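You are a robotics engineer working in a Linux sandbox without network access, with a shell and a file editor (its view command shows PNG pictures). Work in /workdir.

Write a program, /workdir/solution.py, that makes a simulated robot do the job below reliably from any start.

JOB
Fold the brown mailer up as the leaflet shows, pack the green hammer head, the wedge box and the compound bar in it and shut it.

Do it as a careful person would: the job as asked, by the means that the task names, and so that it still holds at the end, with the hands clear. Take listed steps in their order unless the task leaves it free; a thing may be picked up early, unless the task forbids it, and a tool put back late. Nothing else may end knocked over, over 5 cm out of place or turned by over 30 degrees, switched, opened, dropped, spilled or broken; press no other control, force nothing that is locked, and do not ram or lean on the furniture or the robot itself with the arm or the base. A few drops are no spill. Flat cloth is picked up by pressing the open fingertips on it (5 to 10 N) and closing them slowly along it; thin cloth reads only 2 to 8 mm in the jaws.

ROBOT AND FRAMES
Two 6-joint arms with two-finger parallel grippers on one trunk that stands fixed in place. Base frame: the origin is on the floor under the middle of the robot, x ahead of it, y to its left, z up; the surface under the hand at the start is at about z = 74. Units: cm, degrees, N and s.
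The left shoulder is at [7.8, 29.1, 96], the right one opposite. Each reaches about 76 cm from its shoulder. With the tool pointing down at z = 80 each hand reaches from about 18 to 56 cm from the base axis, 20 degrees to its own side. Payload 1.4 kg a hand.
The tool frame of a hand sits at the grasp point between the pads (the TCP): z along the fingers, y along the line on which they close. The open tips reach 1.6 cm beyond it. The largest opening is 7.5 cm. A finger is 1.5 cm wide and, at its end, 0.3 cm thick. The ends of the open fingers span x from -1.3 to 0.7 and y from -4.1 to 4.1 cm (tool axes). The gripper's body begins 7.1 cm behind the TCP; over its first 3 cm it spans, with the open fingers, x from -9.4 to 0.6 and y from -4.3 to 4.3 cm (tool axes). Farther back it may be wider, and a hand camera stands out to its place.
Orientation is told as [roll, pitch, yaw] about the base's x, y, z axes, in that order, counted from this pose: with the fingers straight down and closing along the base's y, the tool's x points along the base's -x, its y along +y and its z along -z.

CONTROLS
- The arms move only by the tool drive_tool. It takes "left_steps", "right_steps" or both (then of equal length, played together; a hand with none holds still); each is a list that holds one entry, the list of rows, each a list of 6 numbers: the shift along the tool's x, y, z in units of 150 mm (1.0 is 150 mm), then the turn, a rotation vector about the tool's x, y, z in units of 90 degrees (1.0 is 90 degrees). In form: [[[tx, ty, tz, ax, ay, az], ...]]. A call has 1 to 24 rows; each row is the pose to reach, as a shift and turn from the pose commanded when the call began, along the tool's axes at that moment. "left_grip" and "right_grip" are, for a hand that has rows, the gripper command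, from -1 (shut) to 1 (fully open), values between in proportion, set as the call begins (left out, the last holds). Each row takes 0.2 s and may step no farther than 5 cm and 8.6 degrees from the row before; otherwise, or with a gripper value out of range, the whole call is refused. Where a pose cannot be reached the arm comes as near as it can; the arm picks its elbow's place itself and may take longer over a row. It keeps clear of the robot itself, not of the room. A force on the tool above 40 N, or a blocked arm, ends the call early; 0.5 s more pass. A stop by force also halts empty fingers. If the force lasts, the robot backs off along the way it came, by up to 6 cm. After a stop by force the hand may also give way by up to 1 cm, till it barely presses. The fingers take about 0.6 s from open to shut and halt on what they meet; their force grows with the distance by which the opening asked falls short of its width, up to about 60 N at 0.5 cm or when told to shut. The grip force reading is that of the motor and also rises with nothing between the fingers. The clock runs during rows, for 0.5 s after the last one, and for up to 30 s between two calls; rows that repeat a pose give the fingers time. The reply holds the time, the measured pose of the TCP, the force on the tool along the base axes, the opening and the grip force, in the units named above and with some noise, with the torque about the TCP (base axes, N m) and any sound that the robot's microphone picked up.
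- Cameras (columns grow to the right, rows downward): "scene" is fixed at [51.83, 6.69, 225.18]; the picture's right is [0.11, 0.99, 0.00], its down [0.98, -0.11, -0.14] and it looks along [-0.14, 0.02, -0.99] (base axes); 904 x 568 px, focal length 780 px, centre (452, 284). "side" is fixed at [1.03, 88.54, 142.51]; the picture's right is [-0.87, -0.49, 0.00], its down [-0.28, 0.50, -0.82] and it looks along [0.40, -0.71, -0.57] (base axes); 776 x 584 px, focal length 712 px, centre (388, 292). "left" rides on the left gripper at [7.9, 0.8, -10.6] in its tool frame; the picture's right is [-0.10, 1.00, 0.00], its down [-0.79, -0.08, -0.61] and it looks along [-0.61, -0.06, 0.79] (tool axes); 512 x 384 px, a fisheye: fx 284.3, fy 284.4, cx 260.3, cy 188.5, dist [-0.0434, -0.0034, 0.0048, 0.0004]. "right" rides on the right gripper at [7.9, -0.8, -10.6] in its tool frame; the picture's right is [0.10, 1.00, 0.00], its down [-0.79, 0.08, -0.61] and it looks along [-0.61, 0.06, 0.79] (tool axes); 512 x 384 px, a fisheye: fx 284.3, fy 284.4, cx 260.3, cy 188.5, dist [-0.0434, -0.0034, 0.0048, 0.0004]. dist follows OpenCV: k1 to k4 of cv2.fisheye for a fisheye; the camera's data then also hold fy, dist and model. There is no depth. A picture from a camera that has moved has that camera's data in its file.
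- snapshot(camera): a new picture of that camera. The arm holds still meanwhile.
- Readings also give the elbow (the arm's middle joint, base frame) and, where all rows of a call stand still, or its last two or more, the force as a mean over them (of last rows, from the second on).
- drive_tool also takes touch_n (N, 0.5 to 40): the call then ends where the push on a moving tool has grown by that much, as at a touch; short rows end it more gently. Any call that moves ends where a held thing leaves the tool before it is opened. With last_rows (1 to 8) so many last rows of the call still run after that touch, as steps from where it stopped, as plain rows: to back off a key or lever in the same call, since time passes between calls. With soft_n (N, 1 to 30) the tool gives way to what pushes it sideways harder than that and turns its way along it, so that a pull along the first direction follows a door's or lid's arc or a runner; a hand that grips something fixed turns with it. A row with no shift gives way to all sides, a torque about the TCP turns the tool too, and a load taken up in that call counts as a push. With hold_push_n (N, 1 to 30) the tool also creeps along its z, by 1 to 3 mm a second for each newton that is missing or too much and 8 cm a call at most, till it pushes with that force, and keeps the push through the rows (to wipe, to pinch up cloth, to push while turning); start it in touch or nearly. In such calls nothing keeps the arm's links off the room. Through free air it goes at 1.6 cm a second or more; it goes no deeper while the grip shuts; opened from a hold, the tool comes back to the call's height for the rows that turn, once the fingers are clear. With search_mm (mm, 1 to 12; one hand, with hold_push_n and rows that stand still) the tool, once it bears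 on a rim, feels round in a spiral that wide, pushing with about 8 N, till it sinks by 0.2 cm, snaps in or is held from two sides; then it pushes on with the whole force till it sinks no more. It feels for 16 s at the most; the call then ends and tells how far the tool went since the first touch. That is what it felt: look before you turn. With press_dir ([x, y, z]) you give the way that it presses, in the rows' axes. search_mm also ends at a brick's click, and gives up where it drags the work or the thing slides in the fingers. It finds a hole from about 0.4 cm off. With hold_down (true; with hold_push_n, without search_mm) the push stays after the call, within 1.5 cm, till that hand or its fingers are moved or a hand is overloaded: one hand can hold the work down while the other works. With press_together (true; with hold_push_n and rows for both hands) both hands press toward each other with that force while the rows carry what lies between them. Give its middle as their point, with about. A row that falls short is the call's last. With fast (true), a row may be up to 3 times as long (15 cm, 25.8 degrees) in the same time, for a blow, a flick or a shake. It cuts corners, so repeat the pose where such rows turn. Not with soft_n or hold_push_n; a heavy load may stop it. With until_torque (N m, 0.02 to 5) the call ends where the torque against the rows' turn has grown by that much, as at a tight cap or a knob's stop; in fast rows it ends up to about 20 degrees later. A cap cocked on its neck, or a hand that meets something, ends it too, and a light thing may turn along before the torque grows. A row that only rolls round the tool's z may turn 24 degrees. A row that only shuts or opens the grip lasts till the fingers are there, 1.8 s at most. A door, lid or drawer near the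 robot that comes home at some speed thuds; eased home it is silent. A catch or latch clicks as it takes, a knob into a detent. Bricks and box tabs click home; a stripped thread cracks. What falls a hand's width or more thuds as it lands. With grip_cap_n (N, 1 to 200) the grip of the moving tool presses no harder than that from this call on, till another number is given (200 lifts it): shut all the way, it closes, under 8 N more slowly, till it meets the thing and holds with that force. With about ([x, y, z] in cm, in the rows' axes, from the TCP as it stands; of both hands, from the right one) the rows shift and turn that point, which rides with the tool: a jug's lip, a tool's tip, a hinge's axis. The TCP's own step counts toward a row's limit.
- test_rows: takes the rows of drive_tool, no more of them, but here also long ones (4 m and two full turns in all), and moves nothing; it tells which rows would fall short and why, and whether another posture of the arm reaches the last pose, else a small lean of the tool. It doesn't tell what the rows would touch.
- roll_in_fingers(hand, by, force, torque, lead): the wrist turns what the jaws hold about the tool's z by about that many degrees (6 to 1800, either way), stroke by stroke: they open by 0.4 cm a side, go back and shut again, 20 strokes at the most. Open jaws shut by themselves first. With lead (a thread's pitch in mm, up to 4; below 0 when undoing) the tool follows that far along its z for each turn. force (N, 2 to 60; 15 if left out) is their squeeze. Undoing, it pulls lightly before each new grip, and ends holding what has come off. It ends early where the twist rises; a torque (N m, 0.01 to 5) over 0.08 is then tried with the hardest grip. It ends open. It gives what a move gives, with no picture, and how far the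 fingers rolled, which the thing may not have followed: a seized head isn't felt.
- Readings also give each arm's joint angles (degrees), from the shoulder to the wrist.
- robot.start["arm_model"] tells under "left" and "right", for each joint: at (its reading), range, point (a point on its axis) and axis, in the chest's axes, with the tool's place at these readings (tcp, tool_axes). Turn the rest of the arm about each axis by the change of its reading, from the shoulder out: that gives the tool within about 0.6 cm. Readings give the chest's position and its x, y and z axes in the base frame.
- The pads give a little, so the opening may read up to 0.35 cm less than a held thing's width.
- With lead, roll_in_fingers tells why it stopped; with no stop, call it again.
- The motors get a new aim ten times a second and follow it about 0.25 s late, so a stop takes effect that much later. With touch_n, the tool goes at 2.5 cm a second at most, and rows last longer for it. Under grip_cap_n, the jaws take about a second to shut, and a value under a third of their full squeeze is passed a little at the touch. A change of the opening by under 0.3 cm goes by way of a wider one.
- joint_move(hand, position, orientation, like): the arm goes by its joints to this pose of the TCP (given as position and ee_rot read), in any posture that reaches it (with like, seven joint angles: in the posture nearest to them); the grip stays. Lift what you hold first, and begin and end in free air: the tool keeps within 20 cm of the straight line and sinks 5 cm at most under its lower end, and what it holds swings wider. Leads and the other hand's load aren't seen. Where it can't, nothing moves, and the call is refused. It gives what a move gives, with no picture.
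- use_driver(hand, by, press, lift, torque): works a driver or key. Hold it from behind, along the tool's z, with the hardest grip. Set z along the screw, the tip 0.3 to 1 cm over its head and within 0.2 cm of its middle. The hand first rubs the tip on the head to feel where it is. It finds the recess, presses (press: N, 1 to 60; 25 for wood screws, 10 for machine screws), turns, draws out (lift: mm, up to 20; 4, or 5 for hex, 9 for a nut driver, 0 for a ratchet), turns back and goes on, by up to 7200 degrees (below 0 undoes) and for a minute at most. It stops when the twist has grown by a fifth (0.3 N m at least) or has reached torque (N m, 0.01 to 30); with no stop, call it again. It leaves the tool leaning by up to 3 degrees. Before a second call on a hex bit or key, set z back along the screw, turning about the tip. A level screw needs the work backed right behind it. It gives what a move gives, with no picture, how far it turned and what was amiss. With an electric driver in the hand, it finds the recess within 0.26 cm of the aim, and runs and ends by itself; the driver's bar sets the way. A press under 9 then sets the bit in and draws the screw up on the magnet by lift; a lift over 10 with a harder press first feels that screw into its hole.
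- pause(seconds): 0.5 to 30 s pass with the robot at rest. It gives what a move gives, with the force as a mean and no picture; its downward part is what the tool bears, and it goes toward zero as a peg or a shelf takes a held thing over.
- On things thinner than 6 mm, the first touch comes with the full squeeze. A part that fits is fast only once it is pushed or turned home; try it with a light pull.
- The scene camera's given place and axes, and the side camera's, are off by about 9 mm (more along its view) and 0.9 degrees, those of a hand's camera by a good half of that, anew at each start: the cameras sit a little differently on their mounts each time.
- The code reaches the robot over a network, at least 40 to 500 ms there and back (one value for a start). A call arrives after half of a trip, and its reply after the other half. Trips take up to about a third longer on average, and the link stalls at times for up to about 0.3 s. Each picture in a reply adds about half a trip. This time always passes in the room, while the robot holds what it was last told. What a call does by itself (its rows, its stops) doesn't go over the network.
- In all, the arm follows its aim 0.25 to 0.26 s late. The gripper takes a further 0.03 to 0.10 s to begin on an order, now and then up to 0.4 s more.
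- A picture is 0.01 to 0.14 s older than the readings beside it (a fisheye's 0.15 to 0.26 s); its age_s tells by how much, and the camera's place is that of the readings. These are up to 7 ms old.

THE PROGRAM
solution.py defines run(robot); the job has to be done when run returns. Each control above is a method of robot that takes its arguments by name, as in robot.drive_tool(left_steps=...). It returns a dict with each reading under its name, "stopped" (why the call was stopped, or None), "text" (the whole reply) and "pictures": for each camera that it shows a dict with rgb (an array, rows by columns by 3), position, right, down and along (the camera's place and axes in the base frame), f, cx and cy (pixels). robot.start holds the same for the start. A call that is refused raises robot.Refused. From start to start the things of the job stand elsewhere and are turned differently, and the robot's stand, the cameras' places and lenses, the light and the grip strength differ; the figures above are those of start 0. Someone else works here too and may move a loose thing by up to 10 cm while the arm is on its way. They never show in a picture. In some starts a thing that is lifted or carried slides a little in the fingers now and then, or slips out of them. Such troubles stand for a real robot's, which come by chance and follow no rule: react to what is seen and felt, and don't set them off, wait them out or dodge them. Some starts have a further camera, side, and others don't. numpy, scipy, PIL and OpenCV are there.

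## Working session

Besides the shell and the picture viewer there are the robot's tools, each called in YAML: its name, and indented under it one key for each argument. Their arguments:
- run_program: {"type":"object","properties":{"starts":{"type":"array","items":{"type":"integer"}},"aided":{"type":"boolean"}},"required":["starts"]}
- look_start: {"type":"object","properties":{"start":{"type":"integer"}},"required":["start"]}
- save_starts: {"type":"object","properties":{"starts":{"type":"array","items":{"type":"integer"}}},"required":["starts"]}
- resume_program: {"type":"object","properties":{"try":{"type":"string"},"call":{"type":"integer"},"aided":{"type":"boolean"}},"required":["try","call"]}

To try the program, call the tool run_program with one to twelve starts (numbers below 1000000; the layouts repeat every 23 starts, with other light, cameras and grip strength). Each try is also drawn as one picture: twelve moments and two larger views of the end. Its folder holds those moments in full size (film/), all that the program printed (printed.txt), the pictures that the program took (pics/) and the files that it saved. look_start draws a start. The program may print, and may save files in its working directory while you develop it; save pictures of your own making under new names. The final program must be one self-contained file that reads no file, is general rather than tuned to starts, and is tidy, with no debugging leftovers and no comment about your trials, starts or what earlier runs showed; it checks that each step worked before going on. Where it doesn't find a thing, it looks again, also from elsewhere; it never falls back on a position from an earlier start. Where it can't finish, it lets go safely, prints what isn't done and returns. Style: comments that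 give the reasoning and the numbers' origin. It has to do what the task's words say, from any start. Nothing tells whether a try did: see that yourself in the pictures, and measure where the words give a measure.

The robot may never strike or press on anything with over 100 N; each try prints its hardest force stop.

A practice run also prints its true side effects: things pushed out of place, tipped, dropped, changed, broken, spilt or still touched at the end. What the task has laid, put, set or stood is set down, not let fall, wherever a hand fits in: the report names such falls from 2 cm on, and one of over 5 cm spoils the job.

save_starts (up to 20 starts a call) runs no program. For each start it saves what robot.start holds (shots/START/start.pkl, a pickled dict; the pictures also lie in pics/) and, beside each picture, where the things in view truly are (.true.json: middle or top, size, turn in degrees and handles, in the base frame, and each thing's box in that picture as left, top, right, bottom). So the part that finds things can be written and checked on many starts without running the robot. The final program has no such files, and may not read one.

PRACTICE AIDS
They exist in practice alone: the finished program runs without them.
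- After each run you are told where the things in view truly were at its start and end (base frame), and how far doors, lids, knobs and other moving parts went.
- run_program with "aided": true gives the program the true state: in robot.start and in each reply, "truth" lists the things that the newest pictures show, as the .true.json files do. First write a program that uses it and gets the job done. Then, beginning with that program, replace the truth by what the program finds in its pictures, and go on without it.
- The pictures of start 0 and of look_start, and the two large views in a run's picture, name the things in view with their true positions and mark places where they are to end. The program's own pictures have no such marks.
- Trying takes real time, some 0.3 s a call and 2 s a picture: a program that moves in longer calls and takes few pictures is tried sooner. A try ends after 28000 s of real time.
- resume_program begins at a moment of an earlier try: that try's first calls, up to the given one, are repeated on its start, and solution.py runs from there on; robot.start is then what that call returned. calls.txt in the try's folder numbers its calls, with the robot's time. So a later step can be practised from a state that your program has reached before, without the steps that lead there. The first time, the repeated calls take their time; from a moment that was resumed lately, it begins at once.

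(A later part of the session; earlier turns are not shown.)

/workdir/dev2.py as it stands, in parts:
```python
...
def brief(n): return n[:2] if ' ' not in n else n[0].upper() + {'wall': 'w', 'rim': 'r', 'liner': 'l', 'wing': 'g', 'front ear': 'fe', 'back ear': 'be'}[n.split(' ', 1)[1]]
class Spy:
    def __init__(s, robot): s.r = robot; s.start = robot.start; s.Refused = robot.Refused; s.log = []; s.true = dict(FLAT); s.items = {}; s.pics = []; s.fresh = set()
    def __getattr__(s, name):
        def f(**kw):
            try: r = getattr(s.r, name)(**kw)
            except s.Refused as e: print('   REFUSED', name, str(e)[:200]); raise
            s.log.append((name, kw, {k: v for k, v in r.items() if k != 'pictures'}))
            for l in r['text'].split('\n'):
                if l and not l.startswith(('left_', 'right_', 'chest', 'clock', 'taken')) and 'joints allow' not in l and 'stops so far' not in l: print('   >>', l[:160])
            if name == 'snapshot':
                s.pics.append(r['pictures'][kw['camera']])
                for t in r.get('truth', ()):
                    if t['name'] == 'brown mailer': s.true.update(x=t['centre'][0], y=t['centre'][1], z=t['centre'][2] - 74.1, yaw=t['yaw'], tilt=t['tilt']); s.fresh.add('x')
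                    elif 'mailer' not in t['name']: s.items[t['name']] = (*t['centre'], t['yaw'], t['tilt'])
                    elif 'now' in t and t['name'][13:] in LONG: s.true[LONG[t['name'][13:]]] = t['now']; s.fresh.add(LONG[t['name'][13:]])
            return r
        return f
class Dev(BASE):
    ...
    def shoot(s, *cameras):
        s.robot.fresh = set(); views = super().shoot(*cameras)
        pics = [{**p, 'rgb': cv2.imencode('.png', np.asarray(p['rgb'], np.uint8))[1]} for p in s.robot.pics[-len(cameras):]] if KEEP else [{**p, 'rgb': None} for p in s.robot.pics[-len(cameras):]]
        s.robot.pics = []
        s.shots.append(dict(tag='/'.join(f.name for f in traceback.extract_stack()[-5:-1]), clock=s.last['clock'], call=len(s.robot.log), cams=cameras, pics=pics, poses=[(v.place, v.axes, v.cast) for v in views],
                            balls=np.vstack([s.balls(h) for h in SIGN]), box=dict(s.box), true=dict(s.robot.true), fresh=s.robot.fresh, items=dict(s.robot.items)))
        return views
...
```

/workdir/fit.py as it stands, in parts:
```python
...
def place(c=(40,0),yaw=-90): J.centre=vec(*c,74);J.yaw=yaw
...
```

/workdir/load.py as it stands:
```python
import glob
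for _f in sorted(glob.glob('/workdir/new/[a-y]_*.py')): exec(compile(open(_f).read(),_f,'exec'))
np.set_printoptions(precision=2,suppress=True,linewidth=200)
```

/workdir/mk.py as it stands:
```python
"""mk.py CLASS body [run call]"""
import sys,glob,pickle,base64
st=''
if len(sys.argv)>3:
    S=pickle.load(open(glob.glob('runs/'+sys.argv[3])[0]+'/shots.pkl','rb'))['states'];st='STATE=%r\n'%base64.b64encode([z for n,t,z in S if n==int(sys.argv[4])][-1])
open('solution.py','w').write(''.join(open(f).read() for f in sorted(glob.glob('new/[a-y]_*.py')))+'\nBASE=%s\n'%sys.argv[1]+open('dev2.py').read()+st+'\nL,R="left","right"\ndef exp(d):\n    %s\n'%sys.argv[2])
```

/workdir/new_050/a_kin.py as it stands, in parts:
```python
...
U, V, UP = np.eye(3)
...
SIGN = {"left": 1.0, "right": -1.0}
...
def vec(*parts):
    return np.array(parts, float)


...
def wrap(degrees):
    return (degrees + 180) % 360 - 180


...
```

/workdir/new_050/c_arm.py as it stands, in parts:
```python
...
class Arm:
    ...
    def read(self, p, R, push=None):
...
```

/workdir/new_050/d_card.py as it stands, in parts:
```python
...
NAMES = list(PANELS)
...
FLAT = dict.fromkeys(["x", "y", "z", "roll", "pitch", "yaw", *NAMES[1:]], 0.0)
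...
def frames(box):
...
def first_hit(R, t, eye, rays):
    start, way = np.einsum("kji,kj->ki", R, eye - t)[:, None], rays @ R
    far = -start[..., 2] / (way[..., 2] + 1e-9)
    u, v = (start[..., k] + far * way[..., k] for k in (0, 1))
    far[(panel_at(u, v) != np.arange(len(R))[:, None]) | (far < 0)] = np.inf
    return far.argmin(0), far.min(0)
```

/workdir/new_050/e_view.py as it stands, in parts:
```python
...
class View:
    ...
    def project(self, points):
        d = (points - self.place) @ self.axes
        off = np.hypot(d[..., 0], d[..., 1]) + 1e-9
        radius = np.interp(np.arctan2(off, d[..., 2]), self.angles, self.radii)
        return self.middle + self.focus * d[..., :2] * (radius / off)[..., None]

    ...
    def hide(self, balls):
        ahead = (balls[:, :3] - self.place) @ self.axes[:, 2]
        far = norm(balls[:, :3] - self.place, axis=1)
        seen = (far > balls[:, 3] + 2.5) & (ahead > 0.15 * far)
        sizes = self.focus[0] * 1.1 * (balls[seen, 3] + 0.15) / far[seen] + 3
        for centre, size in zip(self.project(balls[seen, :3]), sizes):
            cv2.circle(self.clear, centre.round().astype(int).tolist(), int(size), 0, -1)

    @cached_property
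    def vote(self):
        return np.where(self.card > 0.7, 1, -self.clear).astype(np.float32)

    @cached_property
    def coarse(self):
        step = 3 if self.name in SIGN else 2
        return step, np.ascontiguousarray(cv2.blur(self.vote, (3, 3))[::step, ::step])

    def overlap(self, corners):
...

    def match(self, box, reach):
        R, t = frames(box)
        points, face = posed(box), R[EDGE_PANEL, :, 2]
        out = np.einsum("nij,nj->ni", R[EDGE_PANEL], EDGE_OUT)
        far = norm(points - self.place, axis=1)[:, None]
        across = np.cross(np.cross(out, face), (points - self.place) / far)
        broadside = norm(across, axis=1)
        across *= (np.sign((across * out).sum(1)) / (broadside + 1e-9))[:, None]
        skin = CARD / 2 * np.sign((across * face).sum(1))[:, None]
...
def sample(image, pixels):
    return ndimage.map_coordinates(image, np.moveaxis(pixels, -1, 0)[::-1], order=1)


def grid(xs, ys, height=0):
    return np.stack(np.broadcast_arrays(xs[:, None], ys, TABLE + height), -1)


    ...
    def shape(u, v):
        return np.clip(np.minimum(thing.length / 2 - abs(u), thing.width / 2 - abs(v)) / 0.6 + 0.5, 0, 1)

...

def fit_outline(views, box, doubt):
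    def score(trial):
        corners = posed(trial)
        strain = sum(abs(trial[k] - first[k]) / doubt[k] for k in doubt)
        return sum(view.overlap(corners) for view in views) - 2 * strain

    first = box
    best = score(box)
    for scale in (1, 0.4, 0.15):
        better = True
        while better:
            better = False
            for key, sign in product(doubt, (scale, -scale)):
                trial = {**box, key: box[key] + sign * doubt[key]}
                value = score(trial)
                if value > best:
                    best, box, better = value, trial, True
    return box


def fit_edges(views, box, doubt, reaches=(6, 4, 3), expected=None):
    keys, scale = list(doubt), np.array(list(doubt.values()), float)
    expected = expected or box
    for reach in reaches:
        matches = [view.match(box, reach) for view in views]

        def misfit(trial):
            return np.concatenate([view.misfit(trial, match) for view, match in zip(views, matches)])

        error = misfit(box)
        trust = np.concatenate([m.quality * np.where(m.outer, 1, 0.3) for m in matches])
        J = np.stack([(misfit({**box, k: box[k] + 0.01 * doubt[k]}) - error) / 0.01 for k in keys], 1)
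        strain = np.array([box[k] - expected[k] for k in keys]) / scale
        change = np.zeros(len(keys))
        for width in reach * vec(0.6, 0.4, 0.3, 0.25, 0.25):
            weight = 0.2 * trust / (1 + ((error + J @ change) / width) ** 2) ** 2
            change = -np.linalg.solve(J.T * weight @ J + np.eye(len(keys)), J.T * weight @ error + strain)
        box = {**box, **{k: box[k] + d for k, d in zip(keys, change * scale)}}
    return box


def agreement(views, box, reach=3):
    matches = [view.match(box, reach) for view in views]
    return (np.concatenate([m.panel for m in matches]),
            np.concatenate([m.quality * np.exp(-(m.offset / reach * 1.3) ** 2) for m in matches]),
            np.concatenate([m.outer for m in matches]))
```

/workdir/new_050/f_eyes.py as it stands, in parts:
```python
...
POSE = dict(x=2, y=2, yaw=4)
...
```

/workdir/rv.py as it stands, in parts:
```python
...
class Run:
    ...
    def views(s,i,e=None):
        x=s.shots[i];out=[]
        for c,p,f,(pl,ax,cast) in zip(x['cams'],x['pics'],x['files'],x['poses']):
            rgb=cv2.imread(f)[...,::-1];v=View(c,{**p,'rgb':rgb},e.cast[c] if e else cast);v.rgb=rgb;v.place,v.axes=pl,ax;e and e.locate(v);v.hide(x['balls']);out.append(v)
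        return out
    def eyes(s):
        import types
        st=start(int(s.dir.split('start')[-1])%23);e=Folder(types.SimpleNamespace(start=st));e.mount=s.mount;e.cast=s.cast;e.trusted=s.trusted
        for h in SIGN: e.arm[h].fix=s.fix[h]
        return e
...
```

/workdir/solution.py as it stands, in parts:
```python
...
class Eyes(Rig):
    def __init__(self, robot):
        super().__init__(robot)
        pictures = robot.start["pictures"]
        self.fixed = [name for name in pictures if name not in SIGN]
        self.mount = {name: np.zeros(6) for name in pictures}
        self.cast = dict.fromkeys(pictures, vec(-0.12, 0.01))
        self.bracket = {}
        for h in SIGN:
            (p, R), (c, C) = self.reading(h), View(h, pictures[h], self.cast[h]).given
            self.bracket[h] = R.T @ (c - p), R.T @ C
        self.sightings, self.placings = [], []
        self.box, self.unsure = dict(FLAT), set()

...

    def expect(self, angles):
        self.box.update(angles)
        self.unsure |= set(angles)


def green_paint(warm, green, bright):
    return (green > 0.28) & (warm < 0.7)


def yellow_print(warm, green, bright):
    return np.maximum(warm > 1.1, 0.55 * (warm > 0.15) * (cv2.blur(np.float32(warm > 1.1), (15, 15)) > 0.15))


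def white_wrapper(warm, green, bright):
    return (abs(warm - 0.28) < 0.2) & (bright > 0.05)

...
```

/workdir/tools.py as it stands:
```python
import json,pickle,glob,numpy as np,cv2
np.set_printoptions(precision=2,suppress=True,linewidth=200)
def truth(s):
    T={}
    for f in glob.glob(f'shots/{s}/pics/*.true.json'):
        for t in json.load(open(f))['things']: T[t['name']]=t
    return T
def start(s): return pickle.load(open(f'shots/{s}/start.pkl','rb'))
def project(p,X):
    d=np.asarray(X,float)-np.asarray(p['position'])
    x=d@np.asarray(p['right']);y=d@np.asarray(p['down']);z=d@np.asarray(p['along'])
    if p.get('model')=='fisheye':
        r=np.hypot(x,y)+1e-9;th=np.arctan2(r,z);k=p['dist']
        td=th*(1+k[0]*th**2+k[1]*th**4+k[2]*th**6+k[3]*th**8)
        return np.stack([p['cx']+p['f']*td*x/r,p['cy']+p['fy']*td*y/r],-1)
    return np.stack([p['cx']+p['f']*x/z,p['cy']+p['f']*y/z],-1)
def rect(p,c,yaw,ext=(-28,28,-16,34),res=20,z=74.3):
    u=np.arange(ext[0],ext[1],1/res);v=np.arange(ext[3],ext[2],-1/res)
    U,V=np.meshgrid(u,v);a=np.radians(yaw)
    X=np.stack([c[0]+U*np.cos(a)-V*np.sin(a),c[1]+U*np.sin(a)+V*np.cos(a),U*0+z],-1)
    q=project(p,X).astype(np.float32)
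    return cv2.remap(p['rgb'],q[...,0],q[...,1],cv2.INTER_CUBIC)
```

View /workdir/v/a.png

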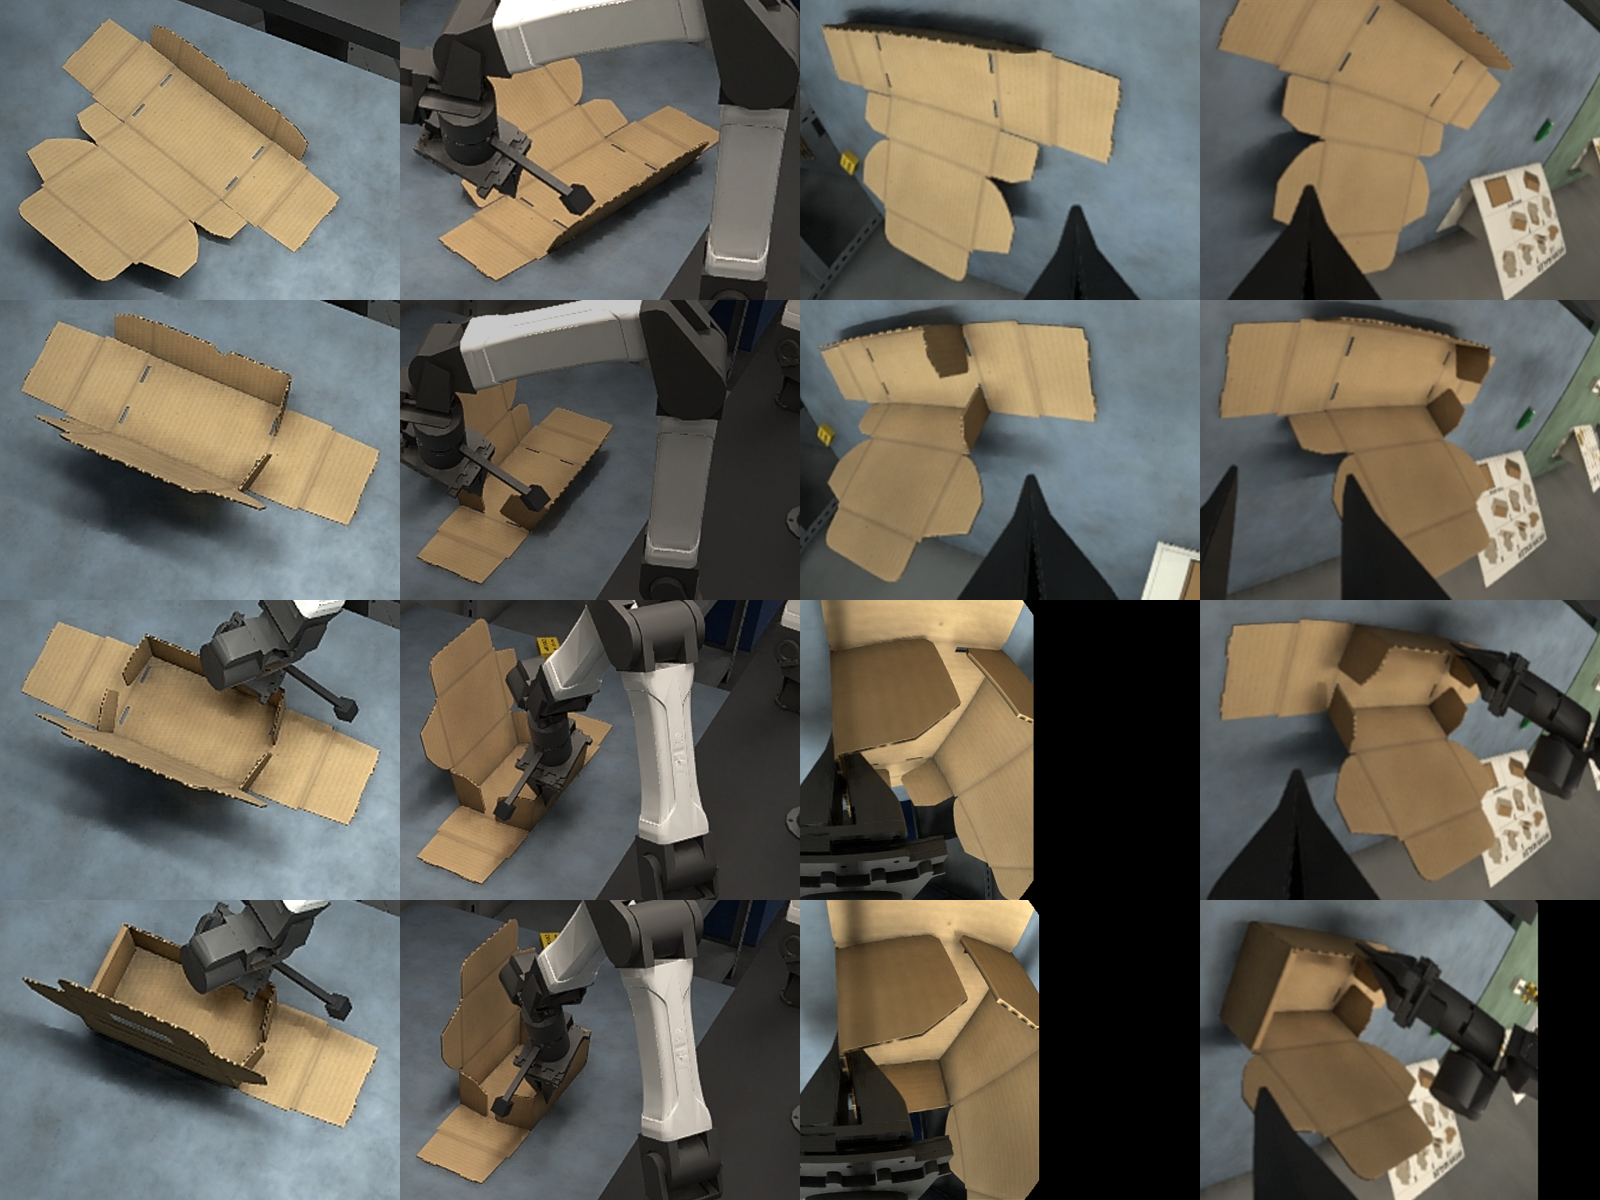

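```bash
cd /workdir && python3 - <<'E'
p='new/e_view.py';s=open(p).read()
a=s.index("    @cached_property\n    def coarse");b=s.index("    def match(")
s=s[:a]+'''    def patches(self, centre):
        step = 0.75 * self.focus[0] / norm(centre - self.place)
        pixels = np.stack(np.meshgrid(*(np.arange(1, size - 1, step) for size in self.card.shape[::-1])), -1)
        vote = sample(self.vote, pixels)
        pixels = pixels[ndimage.binary_dilation(vote > 0, iterations=5) & (abs(vote) > 0.3)]
        pixels = pixels[norm(np.cross(self.rays(pixels), centre + 5 * UP - self.place), axis=1) < 38]
        return self.place, self.rays(pixels), sample(self.vote, pixels) > 0, sample(self.light, pixels)

'''+s[b:]
a=s.index("def fit_outline");b=s.index("def fit_edges")
s=s[:a]+'''def blotches(patches, box):
    R, t = frames(box)
    total = 0
    for eye, rays, card, light in patches:
        panel, far = first_hit(R, t, eye, rays)
        both = card & np.isfinite(far)
        panel, light = panel[both], light[both]
        shade = np.bincount(panel, light, len(R)) / (np.bincount(panel, None, len(R)) + 1e-9)
        total += (card != np.isfinite(far)).sum() + 0.7 * np.minimum(((light - shade[panel]) / 0.35) ** 2, 1).sum()
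    return total


def fit_panels(patches, box, expected, unsure):
    def cost(trial):
        return blotches(patches, trial) + sum(min(abs(trial[k] - expected[k]) / 4, 6) for k in unsure)

    def vary(key, values):
        nonlocal box, least
        better = False
        for trial in [{**box, key: value} for value in values]:
            if (value := cost(trial)) < least:
                box, least, better = trial, value, True
        return better

    least = cost(box)
    for scale in (2, 0.7, 0.25):
        steps = {**POSE, **dict.fromkeys(unsure * (scale < 1), 8)}
        while any([vary(k, box[k] + vec(-scale, scale) * steps[k]) for k in steps]):
            pass
        for key in unsure * (scale > 0.5):
            vary(key, np.arange(0.0, 121, 12))
    return least, box


'''+s[b:s.index("def agreement")].rstrip()+"\n"
open(p,'w').write(s)
p='new/f_eyes.py';s=open(p).read()
s=s[:s.index("    def expect(")].replace("dict(FLAT), set()","dict(FLAT), {}")+'''    def expect(self, angles):
        self.unsure = {**{name: self.box[name] for name in angles}, **self.unsure}
        self.box.update(angles)

    def read_box(self, views):
        patches = [view.patches(self.centre) for view in views]
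        unsure = [name for name in NAMES if name in self.unsure or name == "back"]
        starts = [self.box, {**self.box, **self.unsure}][:1 + (len(self.unsure) > 1)]
        cost, box = min((fit_panels(patches, start, self.box, unsure) for start in starts), key=lambda fit: fit[0])
        doubt = {"x": 0.6, "y": 0.6, "yaw": 1.5, **{name: 6 if name in unsure else 2 for name in NAMES[1:]}}
        return cost / (sum(patch[2].sum() for patch in patches) + 1), fit_edges(views, box, doubt)

    def see(self):
        self.box, self.unsure = self.read_box(self.shoot(*self.fixed, *SIGN))[1], {}
'''
open(p,'w').write(s)
E
cat > ev.py <<'E'
from rv import *
import sys,time
exec(open('dev2.py').read().split('class Spy')[0])
ERR={}
for a in sys.argv[1:]:
  for d in sorted(glob.glob('runs/'+a.split('/')[0].replace('_','_start'))):
    r=Run(d[5:]);e=r.eyes();prev=None;print('==',d[5:],r.trusted)
    for i,x in enumerate(r.shots):
        if 'gauge' not in x: continue
        uns=x.get('unsure',x.get('expected'));g=x['gauge'];e.box={**x['box'],**{k:v for k,v in (prev or {}).items() if k not in uns and k not in POSE}};e.unsure=uns if 'used' in x else {k:(prev or FLAT)[k] for k in uns}
        vs=[v for v in r.views(i) if v.name in r.trusted and (v.name not in SIGN or (v.place[2]>100 and abs(v.place[1])>28))]
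        t=time.time();c,prev=e.read_box(vs);bad=[]
        for k in g:
            if k in POSE or k in x['fresh']:
                er=wrap(prev[k]-g[k]);ERR.setdefault(k.replace('left ','').replace('right ',''),[]).append(er)
                if abs(er)>{'x':.45,'y':.45,'yaw':1.8}.get(k,4.5): bad.append('%s %.1f/%.1f'%(brief(k),prev[k],g[k]))
        if bad or c>.22 or '/' in a: print(i,len(vs),'%.2f %.1fs'%(c,time.time()-t),*['%s=%.0f'%(brief(k),prev[k]) for k in uns],'!!'*bool(bad),*bad)
print(*['%s %.2f±%.2f'%(k,np.median(v),1.48*np.median(abs(v-np.median(v)))) for k,v in ERR.items()],sep='; ')
E
python3 ev.py 052_19/ 052_10 050_4
```

```text
== 052_start19 ['scene', 'right', 'left', 'side']
40 3 0.11 0.2s fr=17 
41 4 0.07 0.3s fr=49 
42 4 0.08 0.4s fr=65 
43 3 0.11 0.2s fr=84 
44 2 0.11 0.3s ba=6 fr=64 
45 4 0.09 0.3s ba=30 
46 4 0.09 0.2s ba=78 
47 4 0.09 0.4s fr=65 
48 3 0.13 0.2s fr=86 
49 3 0.12 0.5s Lfe=80 Lbe=74 
50 4 0.09 0.3s fr=65 
51 3 0.13 0.2s fr=87 
52 3 0.14 0.5s Rfe=81 Rbe=75 
53 3 0.13 0.2s 
54 3 0.18 0.9s ba=85 Rbe=91 Rr=118 Rl=50 Rw=89 Rfe=90 fr=89 !! Rr 118.5/83.2 Rl 49.8/96.1
55 4 0.12 0.3s fr=88 !! Rr 118.4/83.2 Rl 49.8/96.1
56 3 0.16 0.2s fr=86 !! Rr 118.4/83.2 Rl 49.8/96.1
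57 3 0.17 0.5s Ll=98 Lbe=90 Lr=82 Lfe=90 Lw=89 !! Rr 118.4/83.3 Rl 49.7/96.1
58 4 0.13 0.2s fr=87 !! Rr 118.3/83.3 Rl 49.6/96.1
61 4 0.15 0.2s !! Rr 118.2/83.3 Rl 49.6/96.1
64 4 0.15 0.2s !! Rr 118.2/83.3 Rl 49.5/96.1
67 4 0.15 0.2s !! Rr 118.1/83.3 Rl 49.4/96.1
70 4 0.19 0.2s !! Rr 118.0/83.3 Rl 49.3/96.1
== 052_start10 ['scene', 'right', 'left', 'side']
49 3 0.12 0.3s Lbe=-4 !! Lfe 75.6/62.1
50 3 0.12 0.2s !! Lfe 75.5/62.1
51 3 0.12 0.3s Lbe=-3 !! Lfe 75.5/62.1
52 3 0.12 0.2s !! Lfe 75.4/62.1
53 3 0.13 0.3s Lbe=3 !! Lfe 75.4/62.1
== 050_start4 ['scene', 'right', 'left', 'side']
49 2 0.24 0.1s ba=49 
52 3 0.25 0.2s fr=86 
front -0.76±0.99; back 0.24±0.78; front ear -0.32±0.89; back ear -0.47±1.09; wall 0.21±0.23; rim -0.41±0.46; liner -0.40±0.29; x 0.06±0.05; y -0.00±0.04; yaw -0.03±0.21; wing 0.73±1.80; lid 0.31±1.75; flap 0.16±0.25
```

```bash
cd /workdir && cat > q10.py <<'E'
from rv import *
r=Run('052_start1');i=[i for i,x in enumerate(r.shots) if x['tag'].endswith('pick')][1];v=r.views(i)[0]
px=v.project(grid(np.arange(28,36.1,.8),np.arange(-40,-29,.8),1.8))
np.set_printoptions(precision=1,linewidth=200)
print((sample(v.warm,px)*10).round().astype(int));print((sample(v.light,px)*10).round().astype(int))
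E
python3 q10.py
```

```text
[[ 0  1  1  1  0  0  0  0  0  0  0  0  0  0]
 [ 0  1  1  0  0  0  0  0  1  1  0  0  0  0]
 [ 0  0  0  1  2  1  1  1  1  1  1  1  0  0]
 [ 1  0  0  3  8  9 10 11 11  9  4  1  0  0]
 [ 0  0  0  5  5  6  8  9 11 13 15 14  1  0]
 [ 0  0  0  5  7  8  9 10 11 13 14 14  1  0]
 [ 0  0  0  5  5  6  7 10 12 13 12 14  0  0]
 [ 0  0  0  6  7  9 10 11 12 13 11 12  0  0]
 [ 0  0  0  0  0  0  0  1  4  9 10  3  0  0]
 [ 0  0  0  0  0  0  0  0  0  0  0  0  0  0]
 [ 0  0  0  0  0  0  0  0  0  0  0  0  0  0]]
[[46 46 45 45 45 45 45 44 44 45 45 46 46 46]
 [46 45 45 45 45 44 44 44 44 45 45 46 46 46]
 [45 45 45 44 45 44 44 44 44 45 45 45 46 46]
 [45 45 45 46 53 53 52 52 52 49 46 45 46 46]
 [45 45 45 49 49 50 50 50 51 52 53 45 44 45]
 [45 45 45 52 52 52 52 51 49 47 51 44 42 43]
 [45 44 44 53 50 49 48 50 50 50 51 42 40 42]
 [45 44 44 51 52 52 51 51 51 50 51 43 42 44]
 [45 45 44 44 44 43 42 42 44 48 49 44 45 46]
 [45 45 44 44 45 45 45 44 45 45 46 46 46 47]
 [44 44 44 44 44 45 45 46 46 46 46 47 47 47]]
```

```bash
cd /workdir; ls; wc -l new/*.py dev2.py dry2.py mk.py; cat new/a_kin.py new/b_body.py
```

```text
cal1.pkl
cal1.py
cal2.py
cal3.py
cal4.pkl
cal4.py
dev2.py
dry.py
dry2.py
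e4.py
ev.py
fake.py
fit.py
kin2.py
lg.py
load.py
mk.py
mk0.py
mont.py
new
new_050
old
pics
plan.py
q1.py
q10.py
q2.py
q3.py
q4.py
q5.py
q6.py
q7.py
q8.py
q9.py
runs
rv.py
selfmodel.pkl
shots
show.py
solution.py
src
start0
t.py
tools.py
twin.py
v
  132 new/a_kin.py
   49 new/b_body.py
  162 new/c_arm.py
   85 new/d_card.py
  195 new/e_view.py
  153 new/f_eyes.py
  215 new/g_layout.py
  544 new/h_fold.py
   74 dev2.py
   31 dry2.py
    6 mk.py
 1646 total
import re
from collections import namedtuple
from contextlib import suppress
from functools import cached_property
from itertools import product

import cv2
import numpy as np
from numpy.linalg import norm
from scipy import ndimage
from scipy.spatial.distance import cdist
from scipy.spatial.transform import Rotation

U, V, UP = np.eye(3)
ZERO = np.zeros(3)
RAD = np.pi / 180
TABLE = 74.0
OTHER = {"left": "right", "right": "left"}
DOWN = np.diag([-1.0, 1.0, -1.0])
SIGN = {"left": 1.0, "right": -1.0}
FOOT = {hand: np.array([6, 30 * s, 91.9]) for hand, s in SIGN.items()}
Q_LOW = np.array([-148.0, -88, 2, -88, 2, -118])
Q_HIGH = np.array([173.0, 118, 175, 88, 178, 118])
Q_HOME = np.array([0.0, 0, 90, 0, 90, 0])


def vec(*parts):
    return np.array(parts, float)


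def unit(v):
    return v / norm(v)


def sin(degrees):
    return np.sin(degrees * RAD)


def cos(degrees):
    return np.cos(degrees * RAD)


def wrap(degrees):
    return (degrees + 180) % 360 - 180


def heading(v):
    return np.degrees(np.arctan2(v[1], v[0]))


def spin(rotation):
    return cv2.Rodrigues(np.asarray(rotation, float) * RAD)[0]


def turn(axis, degrees):
    return spin(np.multiply(axis, degrees))


def rotvec(R):
    return Rotation.from_matrix(R).as_rotvec(degrees=True)


def midway(a, b, t):
    return a[0] + t * (b[0] - a[0]), spin(rotvec(b[1] @ a[1].T) * t) @ a[1]


def from_rpy(rpy):
    return Rotation.from_euler("xyz", rpy, degrees=True).as_matrix() @ DOWN


def to_rpy(R):
    return Rotation.from_matrix(R @ DOWN).as_euler("xyz", degrees=True)


def stages(first, last, step):
    return np.linspace(first, last, int(abs(last - first) / step + 0.99) + 1)[1:]


def blend(x, table):
    values = np.array(list(table.values()), float)
    return np.apply_along_axis(lambda column: np.interp(x, list(table), column), 0, values)


def grip(side=0, front=0, camera=-90, swing=0):
    return turn(UP, -swing) @ turn(U, front) @ turn(V, side) @ turn(UP, camera - 180) @ DOWN


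def mirrored(hand, axes, yaw=-90):
    return turn(UP, yaw) * [-SIGN[hand], 1, 1] @ axes * [1, -SIGN[hand], 1]


def chain(hand, q):
    s = SIGN[hand]
    y = 30 * s
    points = np.array([[6, y, 91.9], [8, y, 96], [8, y, 122.4], [32.5, y, 128.4], [39.9, y, 128.4], [43.43, y, 128.4]])
    axes = np.array([[0, 0, -s], [0, 1, 0], [0, 1, 0], [0, 1, 0], [0, 0, s], [-s, 0, 0]])
    R, t = np.eye(3), np.zeros(3)
    P, A = [], []
    for p, a, d in zip(points, axes, np.asarray(q) - Q_HOME):
        P.append(R @ p + t)
        A.append(R @ a)
        r = turn(a, d)
        t = t + R @ (p - r @ p)
        R = R @ r
    return R @ [56.53, y, 124.0] + t, R @ np.array([[0, 0, 1.0], [0, 1, 0], [-1, 0, 0]]), np.array(P), np.array(A)


def joints_for(hand, p, R):
    s = SIGN[hand]
    w = p - R @ [4.4, 0, 16.63] - [6, 30 * s, 96]
    az = np.degrees(np.arctan2(w[1], w[0]))
    M = turn([0, 0, 1], -az) @ R
    z = M[:, 2]
    swing = np.degrees(np.arcsin(np.clip(z[1], -1, 1)))
    pitch = np.degrees(np.arctan2(-z[2], z[0]))
    N = turn([0, 0, 1], -swing) @ turn([0, 1, 0], -pitch) @ M
    roll = np.degrees(np.arctan2(N[2, 1], N[1, 1]))
    r = np.hypot(w[0], w[1]) - 2 - 7.4 * np.cos(np.radians(pitch))
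    h = w[2] + 7.4 * np.sin(np.radians(pitch))
    a, b, d = 26.4, np.hypot(24.5, 6), np.hypot(r, h)
    if d >= a + b or d < 2:
        return None
    q2 = 90 - np.degrees(np.arctan2(h, r) + np.arccos((a * a + d * d - b * b) / (2 * a * d)))
    q3 = 180 - np.degrees(np.arccos((a * a + b * b - d * d) / (2 * a * b)) - np.arctan2(6, 24.5))
    return np.array([-s * az, q2, q3, pitch - q2 - q3 + 90, 90 + s * swing, -s * roll])


def margin(hand, p, R):
    q = joints_for(hand, p, R)
    if q is None:
        return -99.0
    return min((q - Q_LOW).min(), (Q_HIGH - q).min(), q[2] - 20)


def beads(first, last, radius):
    count = int(norm(np.subtract(last, first)) / max(radius, 0.8)) + 2
    return [(*centre, radius) for centre in np.linspace(first, last, count)]


FINGER = np.array([(-0.1, 0.1, 1.1, 0.5), *beads((0, 0.2, 0.3), (0, 0.4, -2), 0.6), *beads((-0.9, 0.1, 0.4), (-8.6, 0.3, -6), 0.6),
                   *beads((-0.5, 0.7, -3), (-0.5, 1.3, -6), 1.1), *beads((-1.9, 0.3, -2), (-6.5, 0.6, -6), 1.0),
                   *beads((-2.2, 0.7, -4), (-3.6, 1, -6), 1.2)])
PALM = np.array([*beads((-0.8, 3, -8.5), (-8, 3, -8.5), 1.6), *beads((-0.8, 0, -8.5), (-8, 0, -8.5), 1.6),
                 *beads((-0.8, -3, -8.5), (-8, -3, -8.5), 1.6), *beads((-4.5, 0, -12), (-4.5, 0, -15), 3.1),
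                 *beads((9, 1, -12), (9, -1, -12), 1.7), *beads((0, 0, -12), (8, 0, -12), 0.7)])
LINKS = [np.array(link) for link in (
    beads((2, 0, -1), (0, 0, 2), 2.9),
    beads((5.2, 0, 4.3), (7.6, 0, 7.3), 3.6) + beads((2.1, 0, 3.9), (7.4, 0, 3.5), 2.4) + beads((0.4, -1.8, 0.5), (0.4, 1.8, 0.5), 3.6),
    beads((5, 0, 3.4), (25.2, 0, 0.3), 4.1),
    beads((0, 0, 0), (26, 0, 0), 5.2))]


def carried(balls, p, R):
    return np.c_[p + balls[:, :3] @ R.T, balls[:, 3]]


def hand_balls(p, R, width):
    finger = FINGER + (0, width / 2, 0, 0)
    return carried(np.vstack([finger, finger * (1, -1, 1, 1), PALM]), p, R)


def arm_balls(hand, q, width):
    p, R, P, A = chain(hand, q)
    wrist = np.stack([R[:, 2], np.cross(A[4], R[:, 2]) * SIGN[hand], A[4] * SIGN[hand]], 1)
    balls = [hand_balls(p, R, width), carried(LINKS[0], P[4], wrist)]
    for link, k in zip(LINKS[1:], (3, 2, 1)):
        along = unit(P[k + 1] - P[k])
        balls.append(carried(link, P[k], np.stack([along, A[3], np.cross(along, A[3])], 1)))
    return np.vstack(balls)


def gap(balls, others):
    return (cdist(balls[:, :3], others[:, :3]) - balls[:, 3:] - others[:, 3]).min()


def trunk_gap(balls):
    upper, fore = len(LINKS[3]), len(LINKS[2])
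    x, y, z, r = balls[:-upper - fore].T
    plate = np.hypot(np.maximum(x - 16, 0), np.maximum(z - 89.2, 0))
    foot = np.sqrt((x - 5) ** 2 + (abs(y) - 30) ** 2 + np.maximum(abs(z - 90) - 6, 0) ** 2) - 6
    return min((np.minimum(plate, foot) - r).min(), gap(balls[:2 * len(FINGER) + len(PALM)], balls[-upper:]) + 2)
```

```bash
cd /workdir; cat new/c_arm.py new/d_card.py
```

```text
TIP = {"left": np.array([-0.1, 0, 1.45]), "right": np.array([-0.1, 0, 1.58])}
STIFFNESS = np.array([72, 72, 72, 13, 12, 10]) * RAD
SAG = np.array([0, 0.04, 0.04, 0.3, 0.3, 0])


def posture(hand, tip, R, width):
    return arm_balls(hand, joints_for(hand, tip - R @ TIP[hand], R), width)


def leeway(hand, tip, R):
    spare = margin(hand, tip - R @ TIP[hand], R) / 4
    return spare if spare < 0 else min(spare, trunk_gap(posture(hand, tip, R, 4)))


def sag(hand, q):
    p, R, P, A = chain(hand, q)
    masses = [(1.4, (P[1] + P[2]) / 2), (1.0, (P[2] + P[3]) / 2), (0.45, 0.2 * P[3] + 0.8 * P[4] + 5 * SIGN[hand] * A[4]),
              (0.4, P[5]), (0.7, p + R @ [-4.2, 0, -9.5])]
    torque = np.zeros(6)
    for k, (m, c) in enumerate(masses, 2):
        r = c - P[:k]
        torque[:k] += 0.0981 * m * (r[:, 0] * A[:k, 1] - r[:, 1] * A[:k, 0])
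    return SAG * torque


class Trouble(Exception):
    pass


def require(condition, otherwise):
    if not condition:
        raise Trouble(otherwise)


class Arm:
    def __init__(self, hand):
        self.hand = hand
        self.fix = np.zeros(11)
        self.foot = FOOT[hand]

    def real(self, p, R):
        q = joints_for(self.hand, p, R)
        p, R, _, _ = chain(self.hand, q + self.fix[:6] + sag(self.hand, q))
        B = spin([*self.fix[9:], 0])
        return self.foot + self.fix[6:9] + B @ (p - self.foot), B @ R

    def read(self, p, R, push=None):
        B = spin([*self.fix[9:], 0]).T
        q = joints_for(self.hand, self.foot + B @ (p - self.foot - self.fix[6:9]), B @ R)
        if q is None:
            raise Trouble(f"the {self.hand} hand does not reach {p.round(1)}")
        q = q - self.fix[:6] - sag(self.hand, q)
        if push is not None:
            p, R, P, A = chain(self.hand, q)
            q = q + (np.cross(A, p + R @ TIP[self.hand] - P) @ push[:3] + A @ push[3:]) / 100 / STIFFNESS
        inside = np.clip(q, Q_LOW + 1, Q_HIGH - 1)
        require(abs(q - inside).max() < 15, f"the {self.hand} arm's joints do not go to {q.round(0)}")
        if (q != inside).any():
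            p, R = chain(self.hand, q)[:2]
            q, tip = inside, p + R @ TIP[self.hand]
            for _ in range(3):
                p, R, P, A = chain(self.hand, q)
                q[:3] += np.linalg.solve(np.cross(A, tip - P)[:3].T, tip - p - R @ TIP[self.hand]) / RAD
        return chain(self.hand, q)[:2]


Way = namedtuple("Way", "place axes wrench step", defaults=(np.zeros(6), 2.5))


class Rig:
    def __init__(self, robot):
        self.robot = robot
        self.last = robot.start
        self.arm = {h: Arm(h) for h in SIGN}
        self.order, self.aim, self.clicks = {}, {}, 0
        self.forget(SIGN)

    def forget(self, hands):
        for h in hands:
            self.order[h], self.aim[h] = self.reading(h), Way(*self.tip(h))

    def reading(self, h):
        return np.array(self.last[h + "_position"]), from_rpy(self.last[h + "_ee_rot"])

    def opening(self, h):
        return self.last[h + "_gripper_width"]

    def tip(self, h):
        p, R = self.arm[h].real(*self.reading(h))
        return p + R @ TIP[h], R

    def load(self, h):
        q = joints_for(h, *self.reading(h))
        p, R, P, A = chain(h, q)
        J = np.cross(A, p + R @ TIP[h] - P) / 100
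        torque = (joints_for(h, *self.order[h]) - q) * STIFFNESS - A @ self.aim[h].wrench[3:] / 100
        return np.linalg.lstsq(J / STIFFNESS[:, None] ** 0.5, torque / STIFFNESS ** 0.5, rcond=None)[0]

    def balls(self, h):
        return posture(h, *self.tip(h), self.opening(h))

    def call(self, hands, control, **arguments):
        try:
            self.last = control(**arguments)
        except self.robot.Refused as refusal:
            raise Trouble(str(refusal)) from None
        self.clicks += self.last["text"].count("click")
        if self.last["stopped"] or "out of reach" in self.last["text"]:
            self.forget(SIGN if self.last["stopped"] else hands)
            raise Trouble(self.last["stopped"] or "a pose was out of reach")

    def jump(self, h, way):
        p, R = self.arm[h].read(way.place - way.axes @ TIP[h], way.axes)
        self.call([h], self.robot.joint_move, hand=h, position=p.tolist(), orientation=to_rpy(R).tolist())
        self.order[h] = p, R
        self.aim[h] = Way(way.place, way.axes)

    def between(self, h, a, b, t):
        place, R = midway(a, b, t)
        return self.arm[h].read(place - R @ TIP[h], R, a.wrench + t * (b.wrench - a.wrench))

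    def move(self, paths, width=None, rest=0, **options):
        paths = {h: [self.aim[h], *path] for h, path in paths.items()}
        poses = {h: [] for h in paths}
        for k in range(1, max(map(len, paths.values()))):
            legs = {h: (path[min(k - 1, len(path) - 1)], path[min(k, len(path) - 1)]) for h, path in paths.items()}
            n = max(1, *(int(norm(b.place - a.place) / b.step + 0.95) for a, b in legs.values()),
                    *(int(norm((b.wrench - a.wrench)[:3]) / 6 + 0.95) for a, b in legs.values()))
            while True:
                rows = {h: [self.between(h, a, b, i / n) for i in range(1, n + 1)] for h, (a, b) in legs.items()}
                size = max(max(norm(q - p) / 4.8, norm(rotvec(R.T @ S)) / 8.4) for h in rows
                           for (p, R), (q, S) in zip([[self.order[h], *poses[h]][-1], *rows[h]], rows[h]))
                if size <= 1:
                    break
                n = int(n * size) + 1
            for h in rows:
                poses[h] += rows[h]
        for h in poses:
            poses[h] += [poses[h][-1] if poses[h] else self.order[h]] * rest
        aims = {**self.aim, **{h: path[-1] for h, path in paths.items()}}
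        self.drive(poses, {**options, **{h + "_grip": width / 3.75 - 1 for h in poses if width is not None}})
        self.aim = aims

    def drive(self, poses, options, patience=2):
        while count := max(map(len, poses.values())):
            steps = {h + "_steps": [[np.r_[S.T @ (p - q) / 15, rotvec(S.T @ R) / 90].tolist() for p, R in poses[h][:24]]]
                     for h, (q, S) in self.order.items() if h in poses}
            both = {h: poses.get(h, [self.order[h]] * count) for h in SIGN}
            try:
                self.call(poses, self.robot.drive_tool, **steps, **options)
            except Trouble as trouble:
                jolt = re.search(r"row (\d+).*force on the tool", str(trouble))
                if not (jolt and patience):
                    raise
                row, patience = int(jolt[1]) - 1, patience - 1
                options.pop("grip_cap_n", None)
                poses = {h: [midway(self.order[h], rows[row], t / 5) for t in range(1, 5)] + rows[row:] for h, rows in both.items()}
            else:
                self.order.update({h: rows[:24][-1] for h, rows in poses.items()})
                poses = {h: rows[24:] for h, rows in poses.items()}


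CARD = 0.28
Panel = namedtuple("Panel", "parent hinge axis outline")


def cut_blank():
    def wide(*corners):
        return [*corners, *[(-u, v) for u, v in corners[::-1]]]

    def tall(*corners):
        return [*[(u, -v) for u, v in corners], *corners[::-1]]

    def add(name, parent, hinge, axis, outline, mirror=(1, 1)):
        outline = (np.array(outline, float) * mirror)[::mirror[0] * mirror[1]]
        panels[name] = Panel(parent, vec(*hinge, 0) * (*mirror, 1), axis * mirror[0], outline)

    panels = {}
    add("floor", None, (0, 0), U, wide((10.32, -6.15), (10.32, 6.15)))
    add("front", "floor", (0, -6.15), -U, wide((0.5, -11.85), (1.1, -12.85), (10, -12.85), (10, -6.15)))
    add("back", "floor", (0, 6.15), U, wide((10, 6.15), (10, 12.88)))
    add("lid", "back", (0, 12.88), U, wide((9.2, 12.88), (9.2, 24.86)))
    add("flap", "lid", (0, 24.86), U, wide((8.75, 24.86), (8.7, 29.2), (8.1, 30.45), (6.8, 31)))
    ear = [(10, 6.5), (15.4, 6.55), (15.75, 6.9), (15.75, 11), (13.4, 12.45), (10, 12.6)]
    for side, s in (("right", 1), ("left", -1)):
        add(side + " front ear", "front", (10, 0), -V, ear, (s, -1))
        add(side + " back ear", "back", (10, 0), -V, ear, (s, 1))
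        add(side + " wall", "floor", (10.32, 0), -V, tall((10.32, 6.3), (17.02, 6.3)), (s, 1))
        add(side + " rim", side + " wall", (17.02, 0), -V, tall((17.02, 5.87), (17.7, 5.87)), (s, 1))
        add(side + " liner", side + " rim", (17.7, 0), -V,
            tall((17.7, 5.87), (24.25, 5.6), (24.25, 4.45), (24.6, 4.3), (24.6, 2.2), (24.25, 2.05)), (s, 1))
        add(side + " wing", "lid", (9.2, 0), -V,
            [(9.2, 13.15), (10.3, 13.4), (11.45, 13.9), (13.17, 15.45), (15, 18.3), (15, 22.2), (9.2, 24.15)], (s, 1))
    return panels


def stake_edges():
    rows = []
    for k, panel in enumerate(PANELS.values()):
        for a, b in zip(panel.outline, np.roll(panel.outline, -1, 0)):
            (du, dv), count = unit(b - a), int(norm(b - a) / 0.7)
            rows += [(k, *(a + (b - a) * (i + 0.5) / count), 0, dv, -du, 0) for i in range(count)]
    rows = np.array(rows)
    return rows[:, 0].astype(int), rows[:, 1:4], rows[:, 4:]


def draw_blank():
    sheet = np.full((700, 700), 255, np.uint8)
    for k, panel in enumerate(PANELS.values()):
        cv2.fillPoly(sheet, [np.int32((panel.outline * 10 + 350) * 16)], k, shift=4)
    return sheet


PANELS = cut_blank()
NAMES = list(PANELS)
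EDGE_PANEL, EDGE_POINT, EDGE_OUT = stake_edges()
SHEET = draw_blank()
FLAT = dict.fromkeys(["x", "y", "z", "roll", "pitch", "yaw", *NAMES[1:]], 0.0)


def panel_at(u, v):
    return SHEET[np.clip(v * 10 + 350.5, 0, 699).astype(int), np.clip(u * 10 + 350.5, 0, 699).astype(int)]


def frames(box):
    R = {"floor": turn(U, box["roll"]) @ turn(V, box["pitch"]) @ turn(UP, box["yaw"])}
    t = {"floor": vec(box["x"], box["y"], box["z"] + TABLE + CARD / 2)}
    for name in NAMES[1:]:
        parent, hinge, axis, _ = PANELS[name]
        R[name] = R[parent] @ turn(axis, box[name])
        t[name] = t[parent] + (R[parent] - R[name]) @ hinge
    return np.array(list(R.values())), np.array(list(t.values()))


def posed(box, panel=EDGE_PANEL, points=EDGE_POINT):
    R, t = frames(box)
    return t[panel] + np.einsum("nij,nj->ni", R[panel], points)


def first_hit(R, t, eye, rays):
    start, way = np.einsum("kji,kj->ki", R, eye - t)[:, None], rays @ R
    far = -start[..., 2] / (way[..., 2] + 1e-9)
    u, v = (start[..., k] + far * way[..., k] for k in (0, 1))
    far[(panel_at(u, v) != np.arange(len(R))[:, None]) | (far < 0)] = np.inf
    return far.argmin(0), far.min(0)
```

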